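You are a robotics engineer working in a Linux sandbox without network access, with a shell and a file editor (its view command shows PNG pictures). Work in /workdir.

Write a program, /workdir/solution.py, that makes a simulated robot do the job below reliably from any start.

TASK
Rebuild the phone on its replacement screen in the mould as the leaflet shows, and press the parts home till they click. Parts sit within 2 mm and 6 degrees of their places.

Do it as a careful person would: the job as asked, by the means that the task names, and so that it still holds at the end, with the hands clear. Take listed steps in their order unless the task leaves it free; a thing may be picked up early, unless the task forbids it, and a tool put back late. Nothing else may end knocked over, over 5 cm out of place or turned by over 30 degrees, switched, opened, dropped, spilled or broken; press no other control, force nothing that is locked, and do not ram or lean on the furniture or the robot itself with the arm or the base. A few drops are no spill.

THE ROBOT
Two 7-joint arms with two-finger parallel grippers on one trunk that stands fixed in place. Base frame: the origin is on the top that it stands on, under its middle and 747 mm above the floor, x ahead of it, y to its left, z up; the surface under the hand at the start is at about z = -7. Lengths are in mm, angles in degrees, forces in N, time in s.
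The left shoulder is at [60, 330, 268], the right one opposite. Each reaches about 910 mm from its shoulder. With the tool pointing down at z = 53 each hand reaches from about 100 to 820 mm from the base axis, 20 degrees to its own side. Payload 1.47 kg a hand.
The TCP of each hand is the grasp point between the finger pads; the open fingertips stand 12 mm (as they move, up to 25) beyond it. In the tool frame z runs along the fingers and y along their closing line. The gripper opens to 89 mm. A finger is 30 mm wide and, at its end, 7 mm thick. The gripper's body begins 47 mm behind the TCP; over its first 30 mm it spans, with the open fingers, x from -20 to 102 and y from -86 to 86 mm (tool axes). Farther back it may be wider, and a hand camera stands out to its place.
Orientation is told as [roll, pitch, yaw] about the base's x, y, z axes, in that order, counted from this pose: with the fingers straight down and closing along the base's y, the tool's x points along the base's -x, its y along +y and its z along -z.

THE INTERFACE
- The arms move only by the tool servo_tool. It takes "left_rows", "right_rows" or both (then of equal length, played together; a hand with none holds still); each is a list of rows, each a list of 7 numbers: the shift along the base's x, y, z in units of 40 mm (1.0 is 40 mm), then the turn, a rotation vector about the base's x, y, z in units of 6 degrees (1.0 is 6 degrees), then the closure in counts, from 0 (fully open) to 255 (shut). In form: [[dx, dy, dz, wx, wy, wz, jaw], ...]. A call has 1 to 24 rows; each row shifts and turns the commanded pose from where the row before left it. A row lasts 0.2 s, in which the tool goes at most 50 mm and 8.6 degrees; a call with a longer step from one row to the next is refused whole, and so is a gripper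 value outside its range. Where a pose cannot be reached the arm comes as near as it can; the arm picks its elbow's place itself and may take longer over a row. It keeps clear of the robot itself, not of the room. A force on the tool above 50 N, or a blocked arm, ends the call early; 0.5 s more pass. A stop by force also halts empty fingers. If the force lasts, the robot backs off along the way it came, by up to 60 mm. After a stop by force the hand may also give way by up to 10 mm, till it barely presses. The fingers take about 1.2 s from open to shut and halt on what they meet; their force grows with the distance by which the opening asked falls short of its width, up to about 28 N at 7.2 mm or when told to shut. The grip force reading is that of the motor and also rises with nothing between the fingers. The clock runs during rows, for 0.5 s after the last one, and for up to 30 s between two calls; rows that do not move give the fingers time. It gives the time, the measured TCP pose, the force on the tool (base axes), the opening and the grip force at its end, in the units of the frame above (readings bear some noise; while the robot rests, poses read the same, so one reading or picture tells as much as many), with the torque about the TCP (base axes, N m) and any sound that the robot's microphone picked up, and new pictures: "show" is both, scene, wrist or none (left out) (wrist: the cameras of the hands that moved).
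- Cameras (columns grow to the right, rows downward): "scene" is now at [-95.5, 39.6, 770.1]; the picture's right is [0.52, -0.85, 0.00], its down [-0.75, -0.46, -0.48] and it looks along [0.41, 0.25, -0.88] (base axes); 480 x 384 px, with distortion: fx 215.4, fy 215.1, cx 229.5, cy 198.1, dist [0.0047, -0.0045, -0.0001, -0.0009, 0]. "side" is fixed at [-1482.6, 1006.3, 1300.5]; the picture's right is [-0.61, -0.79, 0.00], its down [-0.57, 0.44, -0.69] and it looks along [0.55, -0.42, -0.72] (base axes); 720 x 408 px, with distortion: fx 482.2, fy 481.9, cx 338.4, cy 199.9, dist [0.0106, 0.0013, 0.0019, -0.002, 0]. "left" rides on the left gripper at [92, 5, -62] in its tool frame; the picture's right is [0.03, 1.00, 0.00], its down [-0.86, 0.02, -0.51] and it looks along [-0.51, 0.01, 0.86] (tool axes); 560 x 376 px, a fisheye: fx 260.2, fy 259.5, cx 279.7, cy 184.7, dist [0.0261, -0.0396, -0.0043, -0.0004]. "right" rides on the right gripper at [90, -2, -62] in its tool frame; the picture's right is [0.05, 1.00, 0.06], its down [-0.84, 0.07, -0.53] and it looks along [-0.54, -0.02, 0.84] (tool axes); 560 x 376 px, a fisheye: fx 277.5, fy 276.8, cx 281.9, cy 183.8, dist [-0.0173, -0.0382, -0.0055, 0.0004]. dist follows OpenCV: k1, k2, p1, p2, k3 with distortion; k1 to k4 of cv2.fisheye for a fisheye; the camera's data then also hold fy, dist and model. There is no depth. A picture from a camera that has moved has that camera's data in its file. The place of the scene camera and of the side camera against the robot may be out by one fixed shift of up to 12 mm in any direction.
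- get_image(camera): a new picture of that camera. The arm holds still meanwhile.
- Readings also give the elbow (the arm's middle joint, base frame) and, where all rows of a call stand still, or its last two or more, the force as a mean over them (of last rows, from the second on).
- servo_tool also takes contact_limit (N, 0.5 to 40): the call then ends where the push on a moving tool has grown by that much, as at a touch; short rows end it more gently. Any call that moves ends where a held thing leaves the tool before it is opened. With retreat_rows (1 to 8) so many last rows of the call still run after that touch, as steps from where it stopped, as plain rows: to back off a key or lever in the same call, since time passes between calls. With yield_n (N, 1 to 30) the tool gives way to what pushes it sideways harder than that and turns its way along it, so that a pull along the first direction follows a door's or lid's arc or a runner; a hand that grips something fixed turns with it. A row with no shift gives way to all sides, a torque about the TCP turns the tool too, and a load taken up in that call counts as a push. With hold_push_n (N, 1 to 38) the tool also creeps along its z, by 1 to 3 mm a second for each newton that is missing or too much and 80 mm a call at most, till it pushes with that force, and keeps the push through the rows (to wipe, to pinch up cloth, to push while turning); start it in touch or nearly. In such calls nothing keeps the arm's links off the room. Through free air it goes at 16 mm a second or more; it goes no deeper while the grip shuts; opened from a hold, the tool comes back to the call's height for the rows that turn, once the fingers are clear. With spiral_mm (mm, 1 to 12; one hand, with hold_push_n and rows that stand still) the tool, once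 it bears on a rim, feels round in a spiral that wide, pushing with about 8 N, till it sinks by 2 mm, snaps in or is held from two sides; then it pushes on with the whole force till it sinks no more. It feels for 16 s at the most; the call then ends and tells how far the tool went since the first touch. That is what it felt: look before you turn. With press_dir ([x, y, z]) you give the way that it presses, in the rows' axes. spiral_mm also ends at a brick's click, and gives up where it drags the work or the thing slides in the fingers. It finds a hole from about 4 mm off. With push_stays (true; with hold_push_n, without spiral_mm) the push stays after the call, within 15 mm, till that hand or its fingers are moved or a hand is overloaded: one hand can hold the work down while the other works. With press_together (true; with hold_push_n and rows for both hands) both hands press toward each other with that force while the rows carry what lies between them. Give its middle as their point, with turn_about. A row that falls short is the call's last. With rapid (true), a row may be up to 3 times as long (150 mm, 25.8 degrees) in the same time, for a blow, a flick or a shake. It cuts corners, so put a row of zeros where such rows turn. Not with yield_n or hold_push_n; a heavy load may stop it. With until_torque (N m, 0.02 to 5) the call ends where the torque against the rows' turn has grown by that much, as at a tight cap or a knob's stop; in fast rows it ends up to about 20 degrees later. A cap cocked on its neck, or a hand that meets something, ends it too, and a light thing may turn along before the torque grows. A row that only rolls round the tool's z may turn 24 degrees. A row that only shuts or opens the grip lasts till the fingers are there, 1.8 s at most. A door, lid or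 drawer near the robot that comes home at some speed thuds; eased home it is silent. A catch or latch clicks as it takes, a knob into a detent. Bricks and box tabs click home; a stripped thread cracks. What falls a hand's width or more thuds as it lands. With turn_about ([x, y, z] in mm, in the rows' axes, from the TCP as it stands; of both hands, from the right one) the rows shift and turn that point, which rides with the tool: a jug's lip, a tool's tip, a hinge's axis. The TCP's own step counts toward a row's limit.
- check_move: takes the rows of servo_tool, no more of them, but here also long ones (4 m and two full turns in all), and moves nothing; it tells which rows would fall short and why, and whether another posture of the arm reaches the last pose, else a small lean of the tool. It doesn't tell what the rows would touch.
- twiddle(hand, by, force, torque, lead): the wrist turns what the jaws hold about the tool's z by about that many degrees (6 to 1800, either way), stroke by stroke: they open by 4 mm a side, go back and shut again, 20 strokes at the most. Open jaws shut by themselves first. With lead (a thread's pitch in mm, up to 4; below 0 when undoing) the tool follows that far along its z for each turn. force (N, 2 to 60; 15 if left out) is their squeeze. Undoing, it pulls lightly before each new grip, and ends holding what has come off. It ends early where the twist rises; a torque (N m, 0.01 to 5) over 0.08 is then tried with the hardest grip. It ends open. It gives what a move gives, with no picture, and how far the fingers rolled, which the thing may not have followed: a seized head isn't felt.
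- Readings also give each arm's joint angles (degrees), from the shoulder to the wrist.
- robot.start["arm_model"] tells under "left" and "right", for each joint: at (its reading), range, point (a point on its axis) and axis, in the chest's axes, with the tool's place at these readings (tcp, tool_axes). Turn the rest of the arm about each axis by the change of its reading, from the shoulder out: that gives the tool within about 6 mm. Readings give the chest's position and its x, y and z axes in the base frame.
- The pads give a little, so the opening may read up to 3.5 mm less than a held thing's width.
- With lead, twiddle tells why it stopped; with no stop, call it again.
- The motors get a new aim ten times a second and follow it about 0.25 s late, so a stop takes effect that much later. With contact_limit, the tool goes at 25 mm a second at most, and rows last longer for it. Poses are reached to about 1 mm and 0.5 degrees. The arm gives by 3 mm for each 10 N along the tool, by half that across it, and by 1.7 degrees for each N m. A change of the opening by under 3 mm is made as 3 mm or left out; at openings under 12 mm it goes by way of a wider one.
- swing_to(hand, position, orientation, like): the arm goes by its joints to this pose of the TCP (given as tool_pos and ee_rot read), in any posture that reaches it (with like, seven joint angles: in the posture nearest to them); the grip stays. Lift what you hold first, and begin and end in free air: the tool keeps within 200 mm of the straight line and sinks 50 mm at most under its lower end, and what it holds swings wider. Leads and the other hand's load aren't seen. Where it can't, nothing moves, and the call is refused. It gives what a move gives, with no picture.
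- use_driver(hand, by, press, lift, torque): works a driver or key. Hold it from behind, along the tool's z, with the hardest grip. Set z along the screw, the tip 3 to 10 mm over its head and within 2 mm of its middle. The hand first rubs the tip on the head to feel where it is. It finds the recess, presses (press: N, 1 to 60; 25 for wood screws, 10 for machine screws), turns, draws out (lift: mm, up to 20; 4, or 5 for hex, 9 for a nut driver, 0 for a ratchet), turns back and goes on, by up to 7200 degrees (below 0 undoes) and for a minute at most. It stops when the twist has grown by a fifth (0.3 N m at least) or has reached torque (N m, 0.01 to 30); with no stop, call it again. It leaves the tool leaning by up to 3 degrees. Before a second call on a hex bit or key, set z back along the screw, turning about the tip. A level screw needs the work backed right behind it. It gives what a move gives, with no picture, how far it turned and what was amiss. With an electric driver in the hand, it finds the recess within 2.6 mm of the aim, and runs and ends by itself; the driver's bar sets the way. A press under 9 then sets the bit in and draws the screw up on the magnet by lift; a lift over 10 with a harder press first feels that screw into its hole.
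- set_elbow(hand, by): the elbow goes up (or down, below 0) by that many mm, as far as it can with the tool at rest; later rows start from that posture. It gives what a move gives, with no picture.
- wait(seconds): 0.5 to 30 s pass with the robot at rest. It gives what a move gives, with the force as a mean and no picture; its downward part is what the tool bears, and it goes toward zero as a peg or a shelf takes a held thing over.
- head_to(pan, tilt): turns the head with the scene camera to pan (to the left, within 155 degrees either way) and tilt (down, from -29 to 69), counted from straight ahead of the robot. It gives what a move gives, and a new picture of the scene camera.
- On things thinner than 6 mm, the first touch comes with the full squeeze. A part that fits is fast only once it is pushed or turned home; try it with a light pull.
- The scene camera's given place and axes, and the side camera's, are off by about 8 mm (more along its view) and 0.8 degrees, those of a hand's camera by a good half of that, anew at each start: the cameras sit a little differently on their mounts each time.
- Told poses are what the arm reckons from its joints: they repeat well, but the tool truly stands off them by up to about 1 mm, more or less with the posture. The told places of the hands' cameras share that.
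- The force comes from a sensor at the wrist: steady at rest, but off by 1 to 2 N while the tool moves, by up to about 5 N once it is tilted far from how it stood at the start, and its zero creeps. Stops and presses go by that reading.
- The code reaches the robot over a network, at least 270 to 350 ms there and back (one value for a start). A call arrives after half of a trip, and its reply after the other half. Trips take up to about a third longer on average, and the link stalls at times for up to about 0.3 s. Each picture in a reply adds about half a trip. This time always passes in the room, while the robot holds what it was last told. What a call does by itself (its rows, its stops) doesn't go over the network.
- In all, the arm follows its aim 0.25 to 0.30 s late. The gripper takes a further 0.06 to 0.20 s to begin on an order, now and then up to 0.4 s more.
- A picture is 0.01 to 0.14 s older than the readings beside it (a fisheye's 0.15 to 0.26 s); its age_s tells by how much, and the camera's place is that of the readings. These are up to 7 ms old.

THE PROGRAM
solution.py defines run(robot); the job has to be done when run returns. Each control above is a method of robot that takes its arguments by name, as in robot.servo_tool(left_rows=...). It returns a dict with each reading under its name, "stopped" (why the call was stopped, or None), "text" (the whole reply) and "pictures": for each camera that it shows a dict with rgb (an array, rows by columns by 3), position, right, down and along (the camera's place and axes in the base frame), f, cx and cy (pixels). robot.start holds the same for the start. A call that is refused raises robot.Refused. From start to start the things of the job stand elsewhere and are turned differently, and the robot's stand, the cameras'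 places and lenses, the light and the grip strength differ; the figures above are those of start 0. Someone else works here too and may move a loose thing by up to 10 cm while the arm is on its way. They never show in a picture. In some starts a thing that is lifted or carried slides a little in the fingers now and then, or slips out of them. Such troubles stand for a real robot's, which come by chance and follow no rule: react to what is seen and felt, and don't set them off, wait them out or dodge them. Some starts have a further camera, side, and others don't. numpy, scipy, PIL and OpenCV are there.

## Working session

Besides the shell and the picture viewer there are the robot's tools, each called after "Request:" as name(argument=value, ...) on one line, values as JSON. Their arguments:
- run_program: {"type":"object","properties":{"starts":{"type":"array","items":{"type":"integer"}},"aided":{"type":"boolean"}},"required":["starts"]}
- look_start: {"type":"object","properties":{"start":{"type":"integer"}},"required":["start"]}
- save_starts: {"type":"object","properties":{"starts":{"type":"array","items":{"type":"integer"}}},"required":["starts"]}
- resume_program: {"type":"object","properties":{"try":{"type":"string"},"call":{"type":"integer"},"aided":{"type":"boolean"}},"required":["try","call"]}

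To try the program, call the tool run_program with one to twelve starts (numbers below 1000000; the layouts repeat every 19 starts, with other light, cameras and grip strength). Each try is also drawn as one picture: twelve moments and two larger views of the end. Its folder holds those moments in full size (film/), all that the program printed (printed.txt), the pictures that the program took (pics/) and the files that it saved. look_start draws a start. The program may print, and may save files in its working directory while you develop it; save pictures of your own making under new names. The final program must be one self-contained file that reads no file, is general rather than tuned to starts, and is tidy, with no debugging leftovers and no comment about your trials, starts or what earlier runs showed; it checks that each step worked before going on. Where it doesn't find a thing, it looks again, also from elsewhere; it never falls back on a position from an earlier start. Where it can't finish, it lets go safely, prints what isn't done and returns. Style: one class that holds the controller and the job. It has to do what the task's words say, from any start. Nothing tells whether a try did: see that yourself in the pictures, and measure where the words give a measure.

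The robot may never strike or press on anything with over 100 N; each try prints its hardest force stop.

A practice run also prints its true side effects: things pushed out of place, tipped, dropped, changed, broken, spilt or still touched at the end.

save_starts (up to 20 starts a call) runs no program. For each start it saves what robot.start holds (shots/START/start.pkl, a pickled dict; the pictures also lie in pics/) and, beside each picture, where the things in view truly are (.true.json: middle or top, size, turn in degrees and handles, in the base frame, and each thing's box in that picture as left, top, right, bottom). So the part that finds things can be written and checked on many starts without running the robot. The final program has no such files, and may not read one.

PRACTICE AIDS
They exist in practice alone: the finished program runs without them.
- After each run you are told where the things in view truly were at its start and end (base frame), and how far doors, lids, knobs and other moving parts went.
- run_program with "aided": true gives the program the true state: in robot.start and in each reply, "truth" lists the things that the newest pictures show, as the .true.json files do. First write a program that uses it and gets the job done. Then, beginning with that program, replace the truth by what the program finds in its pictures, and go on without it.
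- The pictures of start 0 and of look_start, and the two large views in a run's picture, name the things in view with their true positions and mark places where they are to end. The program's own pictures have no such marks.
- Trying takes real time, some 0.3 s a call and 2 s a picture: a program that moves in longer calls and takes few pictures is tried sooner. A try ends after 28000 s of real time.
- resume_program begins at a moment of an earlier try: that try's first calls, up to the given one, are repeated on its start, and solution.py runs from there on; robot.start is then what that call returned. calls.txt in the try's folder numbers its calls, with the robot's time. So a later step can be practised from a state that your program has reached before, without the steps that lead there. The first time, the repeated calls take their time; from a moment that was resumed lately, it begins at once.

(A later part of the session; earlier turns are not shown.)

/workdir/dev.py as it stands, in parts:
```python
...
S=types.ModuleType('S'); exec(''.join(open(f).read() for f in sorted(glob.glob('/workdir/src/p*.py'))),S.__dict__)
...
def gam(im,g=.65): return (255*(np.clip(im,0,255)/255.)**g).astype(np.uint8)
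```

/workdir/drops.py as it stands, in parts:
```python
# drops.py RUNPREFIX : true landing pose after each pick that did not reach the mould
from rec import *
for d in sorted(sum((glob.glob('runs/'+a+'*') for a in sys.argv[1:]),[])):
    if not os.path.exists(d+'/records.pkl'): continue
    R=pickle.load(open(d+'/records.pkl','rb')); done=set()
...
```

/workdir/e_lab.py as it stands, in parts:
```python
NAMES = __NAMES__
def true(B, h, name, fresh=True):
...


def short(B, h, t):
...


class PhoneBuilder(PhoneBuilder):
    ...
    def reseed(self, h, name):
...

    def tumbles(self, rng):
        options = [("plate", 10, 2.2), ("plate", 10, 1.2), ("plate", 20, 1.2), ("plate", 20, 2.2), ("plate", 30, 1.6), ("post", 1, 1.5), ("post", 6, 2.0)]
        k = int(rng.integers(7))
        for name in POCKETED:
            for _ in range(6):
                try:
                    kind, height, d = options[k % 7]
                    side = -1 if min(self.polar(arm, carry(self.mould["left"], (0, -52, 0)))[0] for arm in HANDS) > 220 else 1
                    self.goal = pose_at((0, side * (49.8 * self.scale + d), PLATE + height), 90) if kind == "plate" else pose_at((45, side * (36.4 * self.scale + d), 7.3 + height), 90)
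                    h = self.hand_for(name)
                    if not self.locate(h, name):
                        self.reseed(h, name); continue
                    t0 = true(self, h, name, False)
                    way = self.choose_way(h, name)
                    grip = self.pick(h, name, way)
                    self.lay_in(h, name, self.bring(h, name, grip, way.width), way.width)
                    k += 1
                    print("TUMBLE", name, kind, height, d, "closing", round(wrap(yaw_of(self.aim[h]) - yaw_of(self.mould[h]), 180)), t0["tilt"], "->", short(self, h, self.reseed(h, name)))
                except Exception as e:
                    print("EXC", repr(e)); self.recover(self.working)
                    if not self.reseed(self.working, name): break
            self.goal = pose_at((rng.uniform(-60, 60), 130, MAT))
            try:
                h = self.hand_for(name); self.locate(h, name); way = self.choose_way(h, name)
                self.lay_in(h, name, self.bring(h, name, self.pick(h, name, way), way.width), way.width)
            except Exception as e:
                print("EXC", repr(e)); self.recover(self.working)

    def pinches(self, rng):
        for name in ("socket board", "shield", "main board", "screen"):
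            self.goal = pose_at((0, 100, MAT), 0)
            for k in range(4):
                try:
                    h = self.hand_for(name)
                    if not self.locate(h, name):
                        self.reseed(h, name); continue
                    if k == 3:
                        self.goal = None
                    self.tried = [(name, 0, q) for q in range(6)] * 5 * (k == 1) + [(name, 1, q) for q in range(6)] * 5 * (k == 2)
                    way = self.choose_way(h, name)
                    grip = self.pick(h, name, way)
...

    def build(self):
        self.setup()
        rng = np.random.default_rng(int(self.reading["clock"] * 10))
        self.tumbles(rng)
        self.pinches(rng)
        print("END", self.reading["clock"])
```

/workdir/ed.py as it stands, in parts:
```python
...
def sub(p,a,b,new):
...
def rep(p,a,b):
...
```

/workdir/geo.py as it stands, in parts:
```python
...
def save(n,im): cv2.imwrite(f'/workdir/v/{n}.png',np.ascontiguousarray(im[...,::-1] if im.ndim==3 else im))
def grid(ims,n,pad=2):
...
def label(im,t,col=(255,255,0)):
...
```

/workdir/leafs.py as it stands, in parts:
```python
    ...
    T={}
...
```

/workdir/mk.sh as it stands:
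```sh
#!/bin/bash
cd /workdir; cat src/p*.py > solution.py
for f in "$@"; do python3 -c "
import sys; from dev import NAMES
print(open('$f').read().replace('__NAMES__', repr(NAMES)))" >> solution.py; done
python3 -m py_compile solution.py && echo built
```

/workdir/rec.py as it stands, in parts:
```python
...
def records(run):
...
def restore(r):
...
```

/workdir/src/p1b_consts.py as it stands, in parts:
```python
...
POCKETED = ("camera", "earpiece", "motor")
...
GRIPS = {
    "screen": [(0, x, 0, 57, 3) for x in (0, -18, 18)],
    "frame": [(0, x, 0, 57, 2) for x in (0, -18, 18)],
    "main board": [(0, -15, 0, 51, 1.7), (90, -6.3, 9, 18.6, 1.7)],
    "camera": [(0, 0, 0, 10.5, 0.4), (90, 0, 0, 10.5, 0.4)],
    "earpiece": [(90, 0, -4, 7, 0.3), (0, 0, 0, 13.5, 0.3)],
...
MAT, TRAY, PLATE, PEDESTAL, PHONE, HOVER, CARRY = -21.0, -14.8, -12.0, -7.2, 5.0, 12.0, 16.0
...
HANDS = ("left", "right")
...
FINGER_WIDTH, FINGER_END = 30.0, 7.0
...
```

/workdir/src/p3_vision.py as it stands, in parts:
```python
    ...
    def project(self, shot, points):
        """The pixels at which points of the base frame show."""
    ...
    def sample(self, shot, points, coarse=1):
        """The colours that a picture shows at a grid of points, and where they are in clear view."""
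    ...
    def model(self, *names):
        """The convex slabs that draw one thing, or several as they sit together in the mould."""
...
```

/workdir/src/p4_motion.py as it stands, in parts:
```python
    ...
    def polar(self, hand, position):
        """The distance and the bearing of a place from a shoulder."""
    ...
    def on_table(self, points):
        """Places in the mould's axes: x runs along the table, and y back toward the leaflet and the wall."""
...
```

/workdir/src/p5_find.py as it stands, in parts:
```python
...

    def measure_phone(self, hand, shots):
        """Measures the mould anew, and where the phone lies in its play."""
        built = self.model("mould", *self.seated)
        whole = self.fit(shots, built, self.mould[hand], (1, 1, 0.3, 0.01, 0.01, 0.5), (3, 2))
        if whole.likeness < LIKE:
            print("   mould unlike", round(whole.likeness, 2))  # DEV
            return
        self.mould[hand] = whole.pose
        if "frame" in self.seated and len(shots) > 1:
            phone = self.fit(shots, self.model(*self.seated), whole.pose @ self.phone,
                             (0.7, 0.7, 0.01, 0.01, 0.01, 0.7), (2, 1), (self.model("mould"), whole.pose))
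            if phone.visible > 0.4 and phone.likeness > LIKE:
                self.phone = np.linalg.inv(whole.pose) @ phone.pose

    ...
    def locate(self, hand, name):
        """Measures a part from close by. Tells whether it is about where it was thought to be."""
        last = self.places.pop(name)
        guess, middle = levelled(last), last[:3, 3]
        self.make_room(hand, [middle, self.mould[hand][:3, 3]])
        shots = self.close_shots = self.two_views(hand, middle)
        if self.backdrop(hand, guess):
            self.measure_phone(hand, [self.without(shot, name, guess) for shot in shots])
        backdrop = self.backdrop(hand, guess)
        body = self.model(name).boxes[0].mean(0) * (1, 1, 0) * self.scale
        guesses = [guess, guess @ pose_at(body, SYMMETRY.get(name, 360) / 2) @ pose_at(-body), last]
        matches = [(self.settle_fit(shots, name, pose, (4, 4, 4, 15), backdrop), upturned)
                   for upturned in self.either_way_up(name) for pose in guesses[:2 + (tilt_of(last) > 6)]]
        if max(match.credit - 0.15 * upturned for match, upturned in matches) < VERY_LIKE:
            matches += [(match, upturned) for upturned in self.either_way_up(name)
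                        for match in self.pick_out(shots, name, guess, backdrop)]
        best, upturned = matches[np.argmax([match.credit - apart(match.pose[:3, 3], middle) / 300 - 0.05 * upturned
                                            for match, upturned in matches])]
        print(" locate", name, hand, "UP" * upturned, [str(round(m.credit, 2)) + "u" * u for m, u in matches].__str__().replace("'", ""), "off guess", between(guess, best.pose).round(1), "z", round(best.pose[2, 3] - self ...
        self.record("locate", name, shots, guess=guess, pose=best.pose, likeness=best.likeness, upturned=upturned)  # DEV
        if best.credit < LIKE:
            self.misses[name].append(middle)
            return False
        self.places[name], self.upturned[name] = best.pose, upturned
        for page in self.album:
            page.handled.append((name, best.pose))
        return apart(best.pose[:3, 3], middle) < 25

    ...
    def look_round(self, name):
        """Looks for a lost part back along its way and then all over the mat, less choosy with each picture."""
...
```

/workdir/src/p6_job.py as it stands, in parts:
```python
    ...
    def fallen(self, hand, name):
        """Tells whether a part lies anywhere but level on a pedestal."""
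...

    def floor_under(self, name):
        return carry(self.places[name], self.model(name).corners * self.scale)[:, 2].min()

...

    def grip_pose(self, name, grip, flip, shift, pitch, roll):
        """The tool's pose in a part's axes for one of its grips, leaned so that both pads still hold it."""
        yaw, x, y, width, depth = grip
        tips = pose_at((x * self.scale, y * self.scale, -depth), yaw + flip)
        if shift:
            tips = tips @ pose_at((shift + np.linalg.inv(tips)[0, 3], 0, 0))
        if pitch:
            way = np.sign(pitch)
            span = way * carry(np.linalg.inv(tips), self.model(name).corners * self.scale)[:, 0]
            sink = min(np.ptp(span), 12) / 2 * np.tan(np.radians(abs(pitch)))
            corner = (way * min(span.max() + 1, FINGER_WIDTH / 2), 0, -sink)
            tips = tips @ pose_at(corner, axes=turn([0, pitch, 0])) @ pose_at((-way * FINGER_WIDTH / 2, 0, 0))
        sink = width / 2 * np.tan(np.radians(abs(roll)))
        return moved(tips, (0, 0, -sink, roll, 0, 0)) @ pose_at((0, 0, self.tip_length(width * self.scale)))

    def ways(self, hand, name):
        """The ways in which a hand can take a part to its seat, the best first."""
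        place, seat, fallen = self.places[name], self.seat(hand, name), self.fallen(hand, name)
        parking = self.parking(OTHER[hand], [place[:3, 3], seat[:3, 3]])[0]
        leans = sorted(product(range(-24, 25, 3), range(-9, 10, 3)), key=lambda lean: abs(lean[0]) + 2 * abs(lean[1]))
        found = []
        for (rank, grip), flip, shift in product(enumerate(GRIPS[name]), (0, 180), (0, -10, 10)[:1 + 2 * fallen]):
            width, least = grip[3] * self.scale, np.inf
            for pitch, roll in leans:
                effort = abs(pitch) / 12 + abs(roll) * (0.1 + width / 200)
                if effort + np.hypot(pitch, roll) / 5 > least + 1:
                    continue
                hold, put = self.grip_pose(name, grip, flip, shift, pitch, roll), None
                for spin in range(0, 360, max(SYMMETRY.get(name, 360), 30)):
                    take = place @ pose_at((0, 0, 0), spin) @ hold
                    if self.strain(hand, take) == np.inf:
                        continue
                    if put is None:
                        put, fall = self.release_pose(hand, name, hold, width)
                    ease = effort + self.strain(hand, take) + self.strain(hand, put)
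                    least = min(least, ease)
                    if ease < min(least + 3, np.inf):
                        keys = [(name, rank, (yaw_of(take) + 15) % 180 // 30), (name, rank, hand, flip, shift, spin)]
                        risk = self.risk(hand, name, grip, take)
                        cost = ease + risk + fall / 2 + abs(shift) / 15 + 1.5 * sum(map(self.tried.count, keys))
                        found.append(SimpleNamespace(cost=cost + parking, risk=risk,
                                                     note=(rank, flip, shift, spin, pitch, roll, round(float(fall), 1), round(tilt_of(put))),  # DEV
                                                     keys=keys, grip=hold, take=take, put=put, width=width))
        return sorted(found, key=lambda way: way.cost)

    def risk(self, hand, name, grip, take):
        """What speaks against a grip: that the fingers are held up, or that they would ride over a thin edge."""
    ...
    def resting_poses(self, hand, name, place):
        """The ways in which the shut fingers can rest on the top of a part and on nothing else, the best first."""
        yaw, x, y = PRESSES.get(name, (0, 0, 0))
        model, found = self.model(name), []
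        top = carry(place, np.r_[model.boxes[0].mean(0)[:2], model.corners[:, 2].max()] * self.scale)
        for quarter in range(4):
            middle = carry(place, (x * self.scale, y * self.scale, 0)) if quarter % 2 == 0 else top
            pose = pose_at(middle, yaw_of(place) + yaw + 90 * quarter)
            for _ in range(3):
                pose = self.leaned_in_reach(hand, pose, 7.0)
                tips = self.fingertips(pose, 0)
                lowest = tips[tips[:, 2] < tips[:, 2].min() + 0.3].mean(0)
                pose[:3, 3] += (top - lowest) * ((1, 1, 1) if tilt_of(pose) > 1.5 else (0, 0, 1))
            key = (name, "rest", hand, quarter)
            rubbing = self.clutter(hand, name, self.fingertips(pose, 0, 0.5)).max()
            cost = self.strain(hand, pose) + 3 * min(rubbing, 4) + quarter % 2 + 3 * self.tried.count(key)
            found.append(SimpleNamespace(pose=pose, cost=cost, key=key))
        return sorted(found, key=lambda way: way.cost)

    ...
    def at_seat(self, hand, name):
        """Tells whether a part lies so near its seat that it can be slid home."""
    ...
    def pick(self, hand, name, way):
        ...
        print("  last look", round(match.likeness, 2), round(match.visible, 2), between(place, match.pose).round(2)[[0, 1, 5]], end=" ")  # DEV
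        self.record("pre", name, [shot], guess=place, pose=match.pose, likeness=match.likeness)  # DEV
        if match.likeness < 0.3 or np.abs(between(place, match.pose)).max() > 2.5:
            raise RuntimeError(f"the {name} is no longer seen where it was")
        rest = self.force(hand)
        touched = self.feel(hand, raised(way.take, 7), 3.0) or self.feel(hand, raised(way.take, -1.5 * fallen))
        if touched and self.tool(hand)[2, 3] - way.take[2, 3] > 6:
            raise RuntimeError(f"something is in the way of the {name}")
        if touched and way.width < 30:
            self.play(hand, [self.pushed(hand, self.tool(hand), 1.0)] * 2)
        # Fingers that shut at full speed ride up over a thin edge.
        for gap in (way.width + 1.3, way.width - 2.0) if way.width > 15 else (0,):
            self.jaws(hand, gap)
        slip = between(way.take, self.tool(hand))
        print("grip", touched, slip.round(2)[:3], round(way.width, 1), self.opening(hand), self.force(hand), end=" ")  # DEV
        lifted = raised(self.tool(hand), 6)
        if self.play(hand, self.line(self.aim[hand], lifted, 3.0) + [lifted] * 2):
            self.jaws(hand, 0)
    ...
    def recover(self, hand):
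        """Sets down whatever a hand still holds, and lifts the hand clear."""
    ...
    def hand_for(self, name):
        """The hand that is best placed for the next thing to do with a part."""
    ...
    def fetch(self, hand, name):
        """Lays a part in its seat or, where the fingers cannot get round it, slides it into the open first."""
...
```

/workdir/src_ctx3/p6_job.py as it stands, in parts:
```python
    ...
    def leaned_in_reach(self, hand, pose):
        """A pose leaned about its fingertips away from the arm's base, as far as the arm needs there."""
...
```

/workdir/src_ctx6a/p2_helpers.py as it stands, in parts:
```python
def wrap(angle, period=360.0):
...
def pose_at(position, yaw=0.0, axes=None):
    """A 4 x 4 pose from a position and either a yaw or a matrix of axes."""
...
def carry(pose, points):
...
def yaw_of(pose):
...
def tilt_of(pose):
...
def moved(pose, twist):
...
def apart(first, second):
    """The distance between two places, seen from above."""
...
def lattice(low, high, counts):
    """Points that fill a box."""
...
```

```bash
cd /workdir && W=150 ./lg.sh 040_start22 | grep -B3 -A2 "did not get" | cut -c1-150; python3 drops.py 040_start22; for s in 21 28 22; do W=170 ./lg.sh 040_start$s | grep -B3 "missed the \(socket\|main\|motor\)" | grep -v "^ L\|EXC\|^--"; done
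```

```text
 way left (1,0,0,0,-3,0,.0,3) 1.0 risk .0 r 205 239
 ll .9 1.0 [-.2 -.06 -.] grip True [.16 -.66 .76] 10.8 10.8 [-.3 -.3 3.2] lifted 10.8 [-.2 -.2 .]
 |the held thing left the tool
EXC RuntimeError('the camera did not get to the mould')
 L l [.69u,.31u,.8,.46] [-.5 .4 . . -. 1.2] z -21.52
 way left (0,180,0,0,0,0,.0,0) 16.4 risk 16.4 r 219 240
--
 way left (0,0,0,0,0,0,.0,0) .0 risk .0 r 371 240
 ll .87 1.0 [-.17 .17 -.02] grip False [-.3 .23 .02] 7.2 7.2 [-.1 .1 .6] lifted 6.8 [.2 .2 .1]
 |the held thing left the tool
EXC RuntimeError('the earpiece did not get to the mould')
 L l [-.09u,-.13u,.83,.19] [.3 .3 .1 . -. .9] z -11.58
 way left (0,180,0,180,0,0,.0,0) .0 risk .0 r 237 240
--
 way right (0,180,0,240,0,0,.0,0) .0 risk .0 r 591 580
 ll .94 1.0 [.18 .32 .] grip True [.82 -.29 .56] 10.0 9.6 [-.7 -.3 .1] lifted 9.6 [. .2 -.1]
 |the held thing left the tool
EXC RuntimeError('the motor did not get to the mould')
EXC KeyError('motor')
 L l [.88,.21] [-.2 -.7 -.6 . -. -3.7] z -7.4
040_start22 20 camera [243.0, 208.0, 0.0] on table [  9. -60.] z [-22. -17.] tilt 0
040_start22 26 earpiece [258.0, 195.0, 9.0] on table [  9. -40.] z [-12.  -9.] tilt 0
040_start22 46 motor never seen again
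 way left (1,0,0,0,0,0,.0,0) .9 risk .7 r 569 569
 ll .91 1.0 [.04 .11 .13] |the held thing left the tool
grip True [-1.23 -1.35 4.69] 17.1 14.3 [.1 -1. 2.5] lifted .0 [.2 . .1]
 way left (0,180,0,0,0,0,.0,0) 1.4 risk 1.4 r 567 569
 ll .9 1.0 [.32 -.08 -.19] grip True [-.23 -.28 2.64] 34.7 33.2 [-.3 .4 4.1] lifted .0 [. -.3 -.1]
 way left (1,0,0,0,0,0,5.6,0) 3.6 risk .7 r 567 481
 ll .91 1.0 [-.09 .15 .13] grip True [.75 -1.6 4.15] 17.1 14.3 [-.4 -.3 5.4] lifted .0 [.1 .1 -.4]
 way right (0,180,0,0,0,0,.0,0) .0 risk .0 r 367 375
 ll .94 1.0 [.26 -.11 .] grip True [-.3 .51 3.27] 9.5 .0 [.2 -.1 4.8] |the held thing left the tool
lifted .0 [. .1 -.2]
 way right (1,0,0,0,0,0,.0,0) 2.1 risk .7 r 465 466
 ll .9 1.0 [.24 .05 .04] grip True [1.29 .73 2.46] 16.9 14.9 [.1 1.9 3.5] lifted .0 [.1 -.2 .2]
 way right (0,0,0,0,0,0,.0,0) 1.4 risk 1.4 r 465 466
 ll .89 1.0 [.17 .02 -.03] grip True [-.21 .18 2.83] 34.1 32.1 [.6 -.4 4.7] lifted .0 [-.4 . -.1]
 way right (0,0,0,0,0,0,5.5,0) 4.2 risk 1.4 r 464 439
 ll .89 1.0 [-.06 . -.05] grip True [-.48 1.2 3.71] 34.1 32.7 [.9 .3 5.1] lifted .0 [-.5 -.1 .]
 way right (1,0,0,0,0,0,.0,0) 2.1 risk .7 r 478 477
 ll .88 1.0 [.11 .03 -.13] |the held thing left the tool
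grip True [.03 .44 2.65] 18.2 16.7 [.7 .8 3.3] lifted .0 [.2 -.1 .]
 way left (1,180,0,0,0,0,.0,0) 6.9 risk .7 r 380 380
 ll .91 1.0 [.15 -.41 .01] |the held thing left the tool
grip True [.36 -.76 3.16] 17.7 15.9 [.7 1.3 2.] lifted .0 [.1 . -.2]
```

```bash
cd /workdir
cat > u34.py <<'EOF'
from rec import *
ims=[]
for run in ('040_start21','040_start28','040_start0','040_start22'):
    R=records(run)
    for i,r in enumerate(R):
        if r['tag']=='locate' and r['name']=='camera':
            t=[t for t in r['truth'] if t['name']==NAMES['camera']]
            B,shots=restore(r); P=r['pose']; o=[]
            for s in shots:
                a=np.linspace(0,6.28,12); ring=lambda rad,z:S.carry(P,np.c_[rad*np.cos(a),rad*np.sin(a),a*0+z])[None]
                c=B.sample(s,ring(1.0,5.2))[0].mean((0,1)); d=B.sample(s,ring(3.4,5.2))[0].mean((0,1))
                o.append((c.round().astype(int).tolist(),round(float((c[2]-c[0])-(d[2]-d[0])))))
            print(run[9:],i,t and t[0]['tilt'],int(r['upturned']),round(r['likeness'],2),o)
            s=shots[0]; half=20; c=B.project(s,P[:3,3]).round().astype(int); im=np.pad(gam(s.rgb),((half,half),(half,half),(0,0)))[c[1]:c[1]+2*half,c[0]:c[0]+2*half]
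            ims.append(label(cv2.resize(im,None,fx=3.5,fy=3.5,interpolation=cv2.INTER_CUBIC).copy(),f"{run[9:]} {i} {t and t[0]['tilt']}"))
save('a',grid(ims,8))
EOF
python3 u34.py
```

```text
21 6 0 0 0.89 [([29, 37, 61], 32), ([30, 43, 80], 49)]
21 9 0 0 0.8 [([34, 46, 84], 48), ([27, 38, 64], 33)]
21 12 180 0 0.81 [([42, 40, 39], -4), ([31, 29, 27], -5)]
21 15 [] 1 0.74 [([51, 50, 48], -1), ([47, 44, 43], -1)]
21 16 [] 1 0.8 [([36, 34, 34], 0), ([70, 67, 66], -1)]
21 19 0 0 0.92 [([40, 53, 90], 47), ([40, 55, 94], 50)]
21 21 0 0 0.93 [([38, 51, 87], 44), ([44, 60, 99], 51)]
28 6 0 0 0.85 [([36, 55, 85], 47), ([81, 88, 106], 24)]
28 9 180 1 0.83 [([46, 44, 44], 0), ([43, 41, 41], -1)]
28 12 180 1 0.89 [([46, 44, 44], -2), ([42, 40, 41], 0)]
28 15 180 1 0.92 [([48, 46, 45], -1), ([39, 38, 38], 0)]
28 18 0 0 0.83 [([34, 52, 80], 44), ([34, 49, 75], 35)]
28 21 180 1 0.74 [([39, 35, 38], 0), ([41, 39, 38], 0)]
28 23 90 1 0.23 [([17, 22, 24], 24), ([58, 50, 40], -5)]
0 6 0 0 0.93 [([38, 53, 87], 47), ([43, 63, 105], 59)]
0 9 180 1 0.85 [([49, 47, 47], 0), ([42, 41, 42], 1)]
0 12 180 1 0.84 [([40, 39, 39], 0), ([55, 53, 52], -1)]
0 15 90 0 0.29 [([39, 71, 90], 7), ([48, 83, 102], 33)]
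0 16 90 0 0.38 [([42, 72, 89], 21), ([31, 36, 42], 20)]
0 17 90 0 0.28 [([35, 65, 83], 6), ([40, 68, 85], 26)]
0 18 90 0 0.31 [([41, 69, 87], 23), ([39, 38, 37], 8)]
22 6 0 0 0.89 [([42, 57, 86], 45), ([28, 50, 82], 52)]
22 9 [] 1 0.8 [([39, 35, 35], -1), ([61, 57, 56], -1)]
22 12 0 0 0.83 [([21, 43, 74], 51), ([138, 137, 150], 13)]
22 15 0 0 0.82 [([27, 47, 77], 47), ([151, 149, 162], 13)]
22 18 0 0 0.86 [([149, 148, 164], 16), ([26, 48, 77], 48)]
22 20 0 0 0.8 [([27, 47, 77], 47), ([120, 122, 140], 19)]
22 22 0 0 0.83 [([106, 108, 123], 17), ([29, 50, 79], 48)]
```

View /workdir/v/a.png

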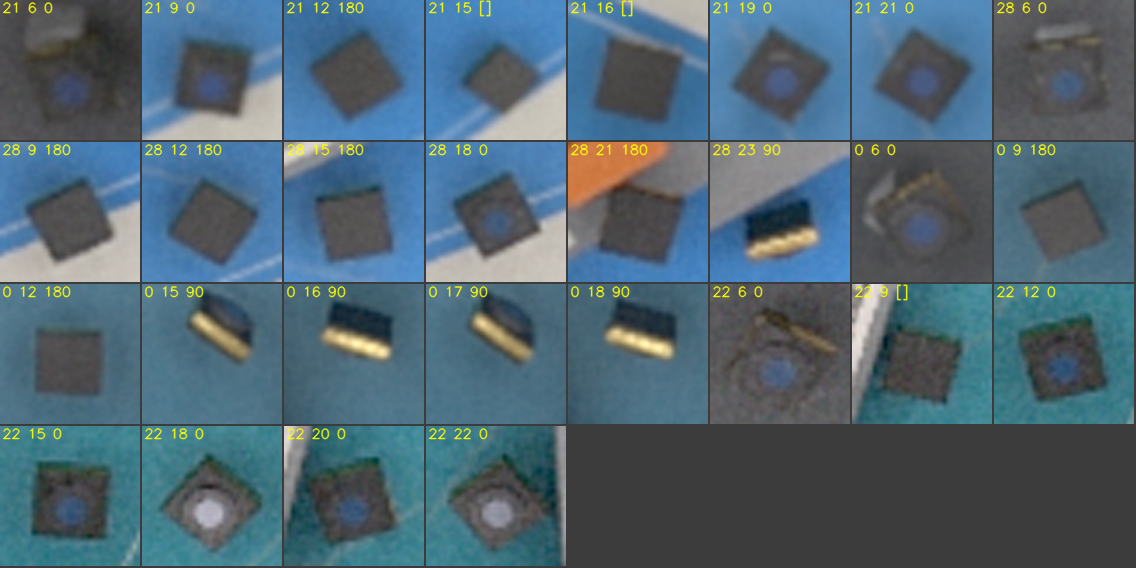

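```bash
cd /workdir && cp -r src src_ctx7a && cat > /tmp/e1.py <<'EOF'
import sys; sys.path.insert(0,'/workdir')
from ed import *
rep('p5','''        best, upturned = matches[np.argmax([match.credit - apart(match.pose[:3, 3], middle) / 300 - 0.05 * upturned
                                            for match, upturned in matches])]''','''        for match, upturned in matches:
            match.credit -= 0.25 * (name in POCKETED and self.shows_colour(shots, name, match.pose) == upturned)
        best, upturned = matches[np.argmax([match.credit - apart(match.pose[:3, 3], middle) / 300 - 0.05 * upturned
                                            for match, upturned in matches])]''')
rep('p5','''    def measure_phone(self''','''    def shows_colour(self, shots, name, pose):
        """Tells whether the middle of a small part is coloured, as it is on the top alone."""
        top = self.model(name).corners[:, 2].max()
        points = carry(pose, lattice((-1, -1, top), (1, 1, top), (3, 3, 1)))[None]
        return any(np.ptp(self.sample(shot, points)[0].mean((0, 1))) > 22 for shot in shots)

    def measure_phone(self''')
rep('p6','''        if touched and way.width < 30:
''','''        if touched and self.lies_thin(hand, name):
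''')
rep('p6','''    def floor_under(self''','''    def lies_thin(self, hand, name):
        """Tells whether a board lies flat on the ground, too low for the pads."""
        return "board" in name and self.fallen(hand, name) and tilt_of(self.places[name]) < 4

    def floor_under(self''')
rep('p6','''    def grip_pose(self, name, grip, flip, shift, pitch, roll):
        """The tool's pose in a part's axes for one of its grips, leaned so that both pads still hold it."""
''','''    def grip_pose(self, name, grip, flip, shift, pitch, roll, pinch):
        """The tool's pose in a part's axes for one of its grips, leaned so that both pads still hold it.

        In a pinch the low corners of the fingertips hold it instead.
        """
''')
rep('p6','''            corner = (way * min(span.max() + 1, FINGER_WIDTH / 2), 0, -sink)
''','''            corner = (way * min(span.max() + 1, FINGER_WIDTH / 2), 0, -sink)
            if pinch:
                corner = (way * (span.mean() + 2), 0, depth)
''')
rep('p6','''self.grip_pose(name, grip, flip, shift, pitch, roll), None''','''self.grip_pose(name, grip, flip, shift, pitch, roll, pinch), None''')
rep('p6','''        found = []
        for (rank, grip), flip, shift in product(enumerate(GRIPS[name]), (0, 180), (0, -10, 10)[:1 + 2 * fallen]):
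            width, least = grip[3] * self.scale, np.inf
            for pitch, roll in leans:
                effort = abs(pitch) / 12 + abs(roll) * (0.1 + width / 200)
                if effort + np.hypot(pitch, roll) / 5 > least + 1:
''','''        styles = [(shift, False) for shift in (0, -9, 9, -13, 13)[:1 + 4 * fallen]] + [(0, True)] * self.lies_thin(hand, name)
        found = []
        for (rank, grip), flip, (shift, pinch) in product(enumerate(GRIPS[name]), (0, 180), styles):
            width, least = grip[3] * self.scale, np.inf
            for pitch, roll in leans:
                effort = abs(pitch) / 12 + abs(roll) * (0.1 + width / 200)
                if effort + np.hypot(pitch, roll) / 5 > least + 1 or (pinch and (abs(pitch) < 12 or roll)):
''')
rep('p6','''                        risk = self.risk(hand, name, grip, take)
''','''                        risk = self.risk(hand, name, grip, take) + 6 * (self.lies_thin(hand, name) and not pinch)
''')
sub('p6','''        for quarter in range(4):
''','''            for _ in range(3):
                pose = self.leaned_in_reach(hand, pose, 7.0)''','''        for quarter in range(4):
            middle = carry(place, (x * self.scale, y * self.scale, 0)) if quarter % 2 == 0 else top
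            pose = moved(pose_at(middle, yaw_of(place) + yaw + 90 * quarter), (0, 0, 0, 0, pitch, 0))
''')
rep('p6','''        model, found = self.model(name), []
        top = carry(place, np.r_''','''        model, found, pitch = self.model(name), [], 0 if self.at_seat(self.working, name) else 18
        top = carry(place, np.r_''')
EOF
cat ed.py; python3 /tmp/e1.py; grep -n "for quarter" -A6 src/p6_job.py
```

```text
import glob
def _f(p): return glob.glob(f'/workdir/src/{p}_*.py')[0]
def sub(p,a,b,new):
    p=_f(p); s=open(p).read(); i=s.index(a); j=s.index(b,i) if b else len(s); open(p,'w').write(s[:i]+new+s[j:])
def rep(p,a,b):
    p=_f(p); s=open(p).read(); assert a in s,a; open(p,'w').write(s.replace(a,b))
150:        for quarter in range(4):
151-            middle = carry(place, (x * self.scale, y * self.scale, 0)) if quarter % 2 == 0 else top
152-            pose = moved(pose_at(middle, yaw_of(place) + yaw + 90 * quarter), (0, 0, 0, 0, pitch, 0))
153-            for _ in range(3):
154-                pose = self.leaned_in_reach(hand, pose, 7.0)
155-                tips = self.fingertips(pose, 0)
156-                lowest = tips[tips[:, 2] < tips[:, 2].min() + 0.3].mean(0)
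```

```bash
cd /workdir && python3 - <<'EOF'
s=open('e_lab.py').read()
a=s.index('    def tumbles'); b=s.index('    def build')
s=s[:a]+'''    def tumbles(self, rng):
        options = [(1.0, 1.2), (1.0, 2.4), (4, 1.2), (4, 2.4)]
        k = int(rng.integers(4))
        for name, x in zip(POCKETED, (-50, 0, 50)):
            side = -1 if min(self.polar(arm, carry(self.mould["left"], (x, -52, 0)))[0] for arm in HANDS) > 220 else 1
            for _ in range(7):
                try:
                    height, d = options[k % 4]
                    self.goal = pose_at((x, side * (49.8 * self.scale + d), PLATE + height), 90)
                    if name not in self.places: self.look_round(name)
                    h = self.hand_for(name)
                    if not self.locate(h, name):
                        continue
                    up = self.upturned[name]
                    t0 = true(self, h, name, False)
                    if self.fetch(h, name) == "slid":
                        print("SLID", name, short(self, h, t0), self.on_table(self.places[name][:3, 3]).round(), short(self, h, self.reseed(h, name))); continue
                    k += 1
                    print("TUMBLE", name, height, d, "closing", round(wrap(yaw_of(self.aim[h]) - yaw_of(self.mould[h]), 180)), up, t0 and t0["tilt"], "->", short(self, h, self.reseed(h, name)))
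                except LookupError as e:
                    print("EXC", repr(e)); break
                except Exception as e:
                    print("EXC", repr(e)); self.recover(self.working)

    def pinches(self, rng):
        name = "socket board"
        self.goal = pose_at((0, 0, 0), 0)
        self.fallen = lambda h, n, f=self.fallen: f(h, n)
        for k in range(7):
            try:
                if k == 2: self.goal = pose_at((105, 60, MAT), 0)
                if name not in self.places: self.look_round(name)
                h = self.hand_for(name)
                if not self.locate(h, name): continue
                self.tried = [(name, k % 2, q) for q in range(6)] * 5
                print("PINCHED", name, k, self.fetch(h, name))
            except Exception as e:
                print("EXC", repr(e)); self.recover(self.working)

'''+s[b:]
open('e_lab.py','w').write(s)
EOF
./mk.sh e_lab.py; python3 t6.py 2 | tail -12
```

```text
built
2 4s 
```

```bash
cd /workdir && sed -i 's/(105, 60, MAT)/(0, 95, MAT)/' e_lab.py && ./mk.sh e_lab.py
```

```text
built
```

Request:
run_program(starts=[21,28,23,22,29], aided=true)

```text
start 21: the program ran to its end; ended at 1652 s after 553 calls; force stops 1, the hardest at 50 N; side effects: none; picture: runs/041_start21/film.png
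truly, at the start (base frame, mm): replacement screen middle [301.0, -339.0, 12.0], turned -173.0 degrees; small earpiece middle [330.0, 107.0, 13.0], turned 45.0 degrees; coin motor middle [325.0, 224.0, 13.0], turned 41.0 degrees; middle frame middle [308.0, -434.0, 12.0], turned -173.0 degrees; green main board middle [247.0, 149.0, 12.0], turned 36.0 degrees; square camera middle [380.0, 153.0, 14.0], turned -117.0 degrees; blue socket board middle [280.0, 60.0, 12.0], turned 19.0 degrees; black loudspeaker middle [229.0, 6.0, 13.0], turned 71.0 degrees; flat battery middle [170.0, 77.0, 14.0], turned 47.0 degrees; steel shield middle [284.0, 188.0, 12.0], turned 33.0 degrees; blue rear cover middle [317.0, -525.0, 9.0], turned -176.0 degrees; battery carton middle [583.0, 223.0, 90.0], turned -98.0 degrees; battery carton middle [584.0, 232.0, 52.0], turned -104.0 degrees; battery carton middle [583.0, 223.0, 15.0], turned -97.0 degrees; leaflet middle [599.0, -155.0, 123.0], turned -90.0 degrees; component rest middle [271.0, 113.0, 4.0], turned 45.0 degrees
truly, at the end (base frame, mm): replacement screen middle [301.0, -339.0, 12.0], turned -173.0 degrees; small earpiece middle [221.0, -143.0, -3.0], turned 174.0 degrees; coin motor middle [355.0, -205.0, -3.0], turned -99.0 degrees; middle frame middle [308.0, -434.0, 12.0], turned -173.0 degrees; green main board middle [250.0, 151.0, 12.0], turned 34.0 degrees; square camera middle [221.0, -96.0, 1.0], turned -5.0 degrees; blue socket board middle [371.0, -142.0, -3.0], turned -90.0 degrees; black loudspeaker middle [226.0, 9.0, 13.0], turned 69.0 degrees; flat battery middle [170.0, 82.0, 14.0], turned 45.0 degrees; steel shield middle [288.0, 189.0, 12.0], turned 32.0 degrees; blue rear cover middle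 [317.0, -525.0, 9.0], turned -176.0 degrees; leaflet middle [599.0, -155.0, 123.0], turned -90.0 degrees; component rest middle [272.0, 114.0, 4.0], turned 43.0 degrees; shell rest middle [307.0, -429.0, 3.0], turned 95.0 degrees; battery carton middle [583.0, 223.0, 90.0], turned -98.0 degrees; battery carton middle [583.0, 223.0, 15.0], turned -97.0 degrees
END 1652.1

start 28: the program ran to its end; ended at 1559 s after 504 calls; force stops 0; side effects: rb motor on the floor; picture: runs/041_start28/film.png
truly, at the start (base frame, mm): replacement screen middle [357.0, 187.0, 11.0], turned 38.0 degrees; small earpiece middle [220.0, -326.0, 12.0], turned -82.0 degrees; coin motor middle [217.0, -382.0, 12.0], turned -84.0 degrees; middle frame middle [310.0, 268.0, 12.0], turned -134.0 degrees; green main board middle [313.0, -304.0, 11.0], turned -95.0 degrees; square camera middle [304.0, -399.0, 13.0], turned -93.0 degrees; blue socket board middle [222.0, -269.0, 11.0], turned 85.0 degrees; black loudspeaker middle [228.0, -203.0, 12.0], turned -89.0 degrees; flat battery middle [319.0, -217.0, 12.0], turned 86.0 degrees; steel shield middle [309.0, -351.0, 11.0], turned -94.0 degrees; blue rear cover middle [248.0, 343.0, 9.0], turned 34.0 degrees; leaflet middle [544.0, -41.0, 128.0], turned -90.0 degrees; component rest middle [266.0, -295.0, 3.0], turned -93.0 degrees; shell rest middle [305.0, 267.0, 3.0], turned -55.0 degrees
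truly, at the end (base frame, mm): replacement screen middle [357.0, 187.0, 11.0], turned 38.0 degrees; small earpiece middle [234.0, -7.0, -3.0], turned -19.0 degrees; middle frame middle [310.0, 268.0, 12.0], turned -134.0 degrees; green main board middle [310.0, -316.0, 11.0], turned -92.0 degrees; square camera middle [213.0, 44.0, 1.0], turned 11.0 degrees; blue socket board middle [383.0, -1.0, -3.0], turned -88.0 degrees; black loudspeaker middle [221.0, -219.0, 12.0], turned -86.0 degrees; flat battery middle [312.0, -229.0, 12.0], turned 89.0 degrees; steel shield middle [308.0, -364.0, 11.0], turned -91.0 degrees; blue rear cover middle [248.0, 343.0, 9.0], turned 34.0 degrees; leaflet middle [544.0, -41.0, 128.0], turned -90.0 degrees; shell rest middle [305.0, 267.0, 3.0], turned -55.0 degrees; component rest middle [262.0, -309.0, 3.0], turned -90.0 degrees
END 1558.8

start 23: the program ran to its end; ended at 2586 s after 670 calls; force stops 0; side effects: rb rest b was pushed out of place; picture: runs/041_start23/film.png
truly, at the start (base frame, mm): replacement screen middle [232.0, 170.0, 10.0], turned -33.0 degrees; small earpiece middle [253.0, -349.0, 11.0], turned -68.0 degrees; middle frame middle [281.0, 247.0, 11.0], turned 148.0 degrees; green main board middle [321.0, -297.0, 11.0], turned -79.0 degrees; square camera middle [275.0, -398.0, 12.0], turned -78.0 degrees; blue socket board middle [226.0, -289.0, 11.0], turned -89.0 degrees; black loudspeaker middle [209.0, -240.0, 11.0], turned 90.0 degrees; flat battery middle [286.0, -211.0, 12.0], turned -72.0 degrees; steel shield middle [334.0, -332.0, 11.0], turned -68.0 degrees; blue rear cover middle [325.0, 328.0, 8.0], turned 157.0 degrees; leaflet middle [560.0, 37.0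, 124.0], turned -87.0 degrees; shell rest middle [278.0, 246.0, 2.0], turned -121.0 degrees; battery carton middle [550.0, 370.0, 95.0], turned -87.0 degrees; component rest middle [280.0, -303.0, 3.0], turned -68.0 degrees; battery carton middle [550.0, 380.0, 55.0], turned -93.0 degrees; battery carton middle [550.0, 370.0, 15.0], turned -86.0 degrees
truly, at the end (base frame, mm): replacement screen middle [232.0, 170.0, 10.0], turned -33.0 degrees; middle frame middle [281.0, 247.0, 11.0], turned 148.0 degrees; green main board middle [104.0, -100.0, 16.0], turned 7.0 degrees; blue socket board middle [82.0, -182.0, 11.0], turned 12.0 degrees; black loudspeaker middle [24.0, -194.0, 4.0], turned -167.0 degrees; flat battery middle [-9.0, -130.0, 2.0], turned 20.0 degrees; steel shield middle [146.0, -88.0, 22.0], turned 10.0 degrees; blue rear cover middle [325.0, 328.0, 8.0], turned 157.0 degrees; component rest middle [121.0, -128.0, 18.0], turned 9.0 degrees
END 2585.8

start 22: the program ran to its end; ended at 1501 s after 493 calls; force stops 1, the hardest at 50 N; side effects: pressed on wally+ with the arm or base; picture: runs/041_start22/film.png
truly, at the start (base frame, mm): replacement screen middle [144.0, -64.0, 12.0], turned 135.0 degrees; small earpiece middle [428.0, 350.0, 13.0], turned -137.0 degrees; coin motor middle [439.0, 237.0, 13.0], turned 48.0 degrees; middle frame middle [81.0, -135.0, 13.0], turned 140.0 degrees; green main board middle [503.0, 304.0, 13.0], turned -148.0 degrees; square camera middle [388.0, 313.0, 14.0], turned 47.0 degrees; blue socket board middle [517.0, 433.0, 13.0], turned 41.0 degrees; black loudspeaker middle [471.0, 389.0, 13.0], turned 65.0 degrees; flat battery middle [571.0, 358.0, 14.0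], turned 21.0 degrees; steel shield middle [470.0, 269.0, 13.0], turned -161.0 degrees; blue rear cover middle [213.0, 10.0, 10.0], turned 140.0 degrees; leaflet middle [582.0, 71.0, 122.0], turned -137.0 degrees; shell rest middle [147.0, -60.0, 4.0], turned -133.0 degrees; component rest middle [483.0, 340.0, 4.0], turned -137.0 degrees
truly, at the end (base frame, mm): 
END 1500.9

start 29: the program ran to its end; ended at 1607 s after 504 calls; force stops 0; side effects: none; picture: runs/041_start29/film.png
truly, at the start (base frame, mm): replacement screen middle [220.0, 240.0, 14.0], turned -22.0 degrees; small earpiece middle [192.0, -340.0, 15.0], turned -108.0 degrees; middle frame middle [211.0, 145.0, 15.0], turned -11.0 degrees; green main board middle [289.0, -331.0, 14.0], turned 94.0 degrees; square camera middle [173.0, -400.0, 16.0], turned -102.0 degrees; blue socket board middle [214.0, -276.0, 14.0], turned -104.0 degrees; black loudspeaker middle [232.0, -215.0, 14.0], turned 63.0 degrees; flat battery middle [314.0, -249.0, 15.0], turned 62.0 degrees; steel shield middle [270.0, -391.0, 14.0], turned 71.0 degrees; blue rear cover middle [226.0, 329.0, 12.0], turned 176.0 degrees; leaflet middle [506.0, -44.0, 139.0], turned -90.0 degrees; component rest middle [246.0, -321.0, 5.0], turned -108.0 degrees; shell rest middle [221.0, 235.0, 5.0], turned -94.0 degrees; battery carton middle [587.0, 363.0, 93.0], turned -82.0 degrees
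truly, at the end (base frame, mm): replacement screen middle [220.0, 240.0, 14.0], turned -22.0 degrees; small earpiece middle [226.0, -51.0, 1.0], turned -180.0 degrees; coin motor middle [224.0, -99.0, 2.0], turned -97.0 degrees; middle frame middle [211.0, 145.0, 15.0], turned -11.0 degrees; green main board middle [289.0, -332.0, 14.0], turned 94.0 degrees; square camera middle [223.0, -12.0, 0.0], turned 89.0 degrees; blue socket board middle [369.0, -54.0, -2.0], turned -90.0 degrees; black loudspeaker middle [232.0, -216.0, 14.0], turned 63.0 degrees; flat battery middle [314.0, -250.0, 15.0], turned 62.0 degrees; steel shield middle [269.0, -391.0, 14.0], turned 71.0 degrees; blue rear cover middle [226.0, 329.0, 12.0], turned 176.0 degrees; leaflet middle [510.0, -42.0, 139.0], turned -91.0 degrees; component rest middle [246.0, -321.0, 5.0], turned -108.0 degrees; shell rest middle [221.0, 235.0, 5.0], turned -94.0 degrees
END 1607.1
```

```bash
cd /workdir; for s in 21 28 23 22 29; do echo "-- $s"; grep -aE "TUMBLE|EXC|PINCHED|SLID|sighting" runs/041_start$s/log.txt | sed -E 's/.*(TUMBLE|EXC|PINCHED|SLID)/\1/; s/\.0\b//g; s/RuntimeError//; s/TUMBLE/T/; s/closing //; s/, /,/g; s/socket board//; s/False/F/; s/True/U/' | cut -c1-110 | tr '\n' ';'; echo; done
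```

```text
-- 21
T camera 1 2.4 -90 F 0 -> ([-44,-82],[-21,-16],44,0);T camera 4 1.2 -90 F 0 -> ([-59,-66],[-20,-15],146,180);T camera 4 2.4 90 U 180 -> ([-53,-87],[-20,-15],179,180);T camera 1 1.2 -90 U 180 -> ([-48,-54],[-20,-10],-5,90);   sighting 4 0.95 [ 236. -119.   21.] ;   sighting 6 0.87 [ 236. -119.   22.] ;T earpiece 1 2.4 0 F 0 -> ([0,-58],[-21,-18],-179,180);T earpiece 4 1.2 90 U 180 -> ([1,-55],[-21,-18],28,0);SLID earpiece ([1,-56],[-21,-18],28,0) [  1. -73. -22.] ([2,-72],[-21,-18],27,0);EXC ('something is in the way of the earpiece');SLID earpiece ([2,-72],[-21,-18],27,0) [ -7. -77. -22.] ([-3,-76],[-21,-18],25,0);T earpiece 4 2.4 0 F 0 -> ([-1,-55],[-21,-18],174,180);EXC ('the earpiece is no longer seen where it was');T motor 1 1.2 0 F 0 -> ([50,69],[-21,-18],32,0);T motor 1 2.4 90 F 0 -> ([34,86],[-21,-18],-22,0);T motor 4 1.2 0 F 0 -> ([63,71],[-21,-18],-6,0);EXC ('the fingers missed the motor');T motor 4 2.4 0 F 0 -> ([50,60],[-23,-10],91,90);SLID motor ([51,60],[-23,-10],91,90) [ 55.  70. -16.] ([10,64],[-21,-18],-143,0);T motor 1 1.2 0 F 0 -> ([61,78],[-21,-18],-99,0);EXC ('the fingers missed the ');PINCHED  1 laid in;PINCHED  2 laid in;PINCHED  3 laid in;PINCHED  4 laid in;PINCHED  5 laid in;PINCHED  6 laid in;
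-- 28
T camera 1 1.2 -90 F 0 -> ([-51,-73],[-21,-11],11,90);   sighting 12 0.74 [ 185. -406.    1.] UP;SLID camera ([-52,-73],[-21,-11],11,90) [ 422. -126.  -22.] ([-52,-73],[-21,-11],11,90);   sighting 2 0.98 [ 291. -352.    2.] UP;EXC ('the camera is no longer seen where it was');EXC ('the fingers missed the camera');EXC ('the fingers missed the camera');T earpiece 1 2.4 0 F 0 -> ([-1,-62],[-21,-18],178,180);T earpiece 4 1.2 -90 U 180 -> ([-1,-60],[-21,-18],-165,0);T earpiece 4 2.4 -90 F 0 -> ([0,-55],[-21,-18],-1,180);T earpiece 1 1.2 90 U 180 -> ([2,-56],[-21,-18],-177,0);T earpiece 1 2.4 -90 F 0 -> ([2,-57],[-20,-17],1,180);T earpiece 4 1.2 -90 U 180 -> ([1,-57],[-20,-17],0,0);T earpiece 4 2.4 -90 F 0 -> ([0,-55],[-21,-18],-19,180);T motor 1 1.2 0 F 0 -> ([50,-57],[-21,-18],157,180);T motor 1 2.4 90 U 180 -> None;EXC ('the fingers missed the motor');EXC ('the fingers missed the motor');SLID motor None [ 78. -69. -15.] None;PINCHED  0 laid in;EXC ('the fingers missed the ');EXC ('the fingers missed the ');PINCHED  3 slid;EXC ('the fingers missed the ');PINCHED  5 laid in;PINCHED  6 laid in;
-- 23
T camera 1 1.2 90 F 0 -> ([-54,-64],[-22,-17],-8,180);T camera 1 2.4 0 U 180 -> ([-49,-63],[-22,-17],96,0);T camera 4 1.2 -90 F 0 -> ([-52,-78],[-22,-17],99,0);EXC ('the camera did not get to the mould');   sighting 10 0.78 [ 99. 389.   2.] UP;   sighting 8 0.83 [ 198. -229.    2.] UP;   sighting 10 0.78 [289. 257.   2.] UP;T earpiece 4 2.4 0 F 0 -> ([2,-62],[-22,-19],-147,180);T earpiece 1 1.2 -90 U 180 -> ([0,-62],[-22,-19],12,0);T earpiece 1 2.4 90 F 0 -> ([-1,-59],[-22,-19],-173,180);T earpiece 4 1.2 -90 U 180 -> ([2,-58],[-22,-19],18,0);T earpiece 4 2.4 90 F 0 -> ([-0,-57],[-22,-19],174,180);SLID earpiece ([-0,-56],[-22,-19],174,180) [ -3. -73. -21.] ([-2,-73],[-22,-19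],174,180);T earpiece 1 1.2 -90 U 180 -> ([-2,-61],[-22,-19],-165,0);T motor 1 2.4 0 F 0 -> ([50,-74],[-23,-11],95,90);   sighting 5 0.94 [ 266. -190.    2.] UP;   sighting 5 1.01 [ 274. -230.    2.] UP;   sighting 8 0.82 [156. -65.   2.] ;   sighting 10 0.78 [ 356. -380.    1.] UP;T motor 4 1.2 1 U 90 -> ([50,-74],[-23,-11],95,90);   sighting 17 0.58 [188. -43.  22.] ;   sighting 17 0.52 [272. 328.   4.] ;   sighting 17 0.45 [  65. -198.    1.] ;PINCHED  3 slid;EXC ('something is in the way of the ');PINCHED  5 slid;EXC ('something is in the way of the ');
-- 22
T camera 1 2.4 -90 F 0 -> ([-50,-63],[-21,-10],-22,90);   sighting 2 0.99 [348. 187.   7.] UP;   sighting 7 0.93 [  42. -259.    6.] UP;EXC ('something is in the way of the camera');EXC ('something is in the way of the camera');EXC ('the right hand was stopped: stopped in row 11 (right hand): the arm was blocked (forearm on something ou;   sighting 2 0.95 [317. 230.  25.] UP;T earpiece 4 1.2 0 F 0 -> ([-0,-65],[-21,-18],-43,180);T earpiece 4 2.4 90 U 180 -> ([0,-59],[-21,-18],160,0);EXC ('something is in the way of the earpiece');EXC ('something is in the way of the earpiece');SLID earpiece ([0,-59],[-21,-18],160,0) [  2. -69. -22.] ([3,-70],[-21,-18],160,0);T earpiece 1 1.2 90 F 0 -> ([0,-52],[-11,-8],139,0);T earpiece 1 2.4 0 F 0 -> ([0,-54],[-21,-14],-40,90);T motor 4 1.2 0 F 0 -> ([52,-62],[-22,-19],-117,0);T motor 4 2.4 0 F 0 -> None;EXC ('the fingers missed the motor');T motor 1 1.2 0 U None -> ([50,-75],[-22,-19],-131,180);EXC ('the fingers missed the motor');EXC ('the fingers missed the motor');SLID motor None [ 42. -76. -22.] None;PINCHED  0 laid in;EXC ('the fingers missed the ');PINCHED  2 laid in;EXC ('the fingers missed the ');EXC ('the fingers missed the ');PINCHED  5 slid;PINCHED  6 laid in;
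-- 29
T camera 4 1.2 90 F 0 -> ([-43,-85],[-21,-16],-104,0);T camera 4 2.4 0 F 0 -> ([-47,-85],[-22,-17],-164,180);T camera 1 1.2 90 U 180 -> ([-50,-63],[-21,-16],-97,0);T camera 1 2.4 0 F 0 -> ([-46,-57],[-22,-17],179,180);T camera 4 1.2 -90 U 180 -> ([-74,-73],[-21,-16],100,180);T camera 4 2.4 0 U 180 -> ([-42,-56],[-22,-17],97,180);EXC ('the fingers missed the camera');T earpiece 1 1.2 0 F 0 -> ([1,-57],[-21,-18],180,180);T earpiece 1 2.4 -90 U 180 -> ([1,-53],[-21,-14],-180,90);SLID earpiece ([1,-53],[-21,-14],-180,90) [-31. -53.   3.] ([1,-53],[-21,-14],-180,90);SLID earpiece ([1,-53],[-21,-14],-180,90) [-21. -19.   3.] ([1,-53],[-21,-14],-180,90);T motor 4 1.2 0 F 0 -> ([49,-55],[-22,-9],-97,90);   sighting 3 1.04 [ 238. -128.    4.] UP;EXC ('the fingers missed the motor');EXC ('the fingers missed the motor');SLID motor ([48,-55],[-22,-9],-97,90) [ 79. -69. -15.] None;EXC ('something is in the way of the motor');EXC ('the fingers missed the motor');PINCHED  0 looked;   sighting 14 0.71 [ 204. -281.    3.] ;PINCHED  1 laid in;PINCHED  2 laid in;EXC ('the fingers missed the ');EXC ('the fingers missed the ');PINCHED  5 slid;EXC ('the fingers missed the ');
```

```bash
cd /workdir
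for s in 21 28 22 29; do echo "-- $s"; W=250 ./lg.sh 041_start$s | python3 -c "
import sys,re
L=sys.stdin.read().split('\n'); a=max(i for i,l in enumerate(L) if 'motor' in l)
s=' '.join(L[a+1:])
for m in re.finditer(r'z (\S+) way \w+ (\(\S+\)).*?grip (\w+) (\[.*?\]) (\S+) (\S+) (\[.*?\]).*?lifted (\S+)',s): print(*m.groups())
"; done; grep -a -B8 "was stopped" runs/041_start22/log.txt | grep -v touch | cut -c1-260
```

```text
-- 21
-- 28
-- 22
-- 29
     | 440.2 stopped in row 1 (right hand): the arm was blocked (forearm on something outside); the commanded pose is now the measured one
     | 442.7 the right forearm leant on something, up to 48 N
     | 442.7 hardest press of base, trunk or arm so far: 88 N
     | 442.7 stopped in row 4 (right hand): the arm was blocked (forearm on something outside); the commanded pose is now the measured one
     | 445.8 hardest press of base, trunk or arm so far: 88 N
     | 449.3 the right forearm leant on something, up to 61 N
     | 449.3 hardest press of base, trunk or arm so far: 88 N
     | 449.3 stopped in row 11 (right hand): the arm was blocked (forearm on something outside); the commanded pose is now the measured one
EXC RuntimeError('the right hand was stopped: stopped in row 11 (right hand): the arm was blocked (forearm on something outside); the commanded pose is now the measured one')
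```

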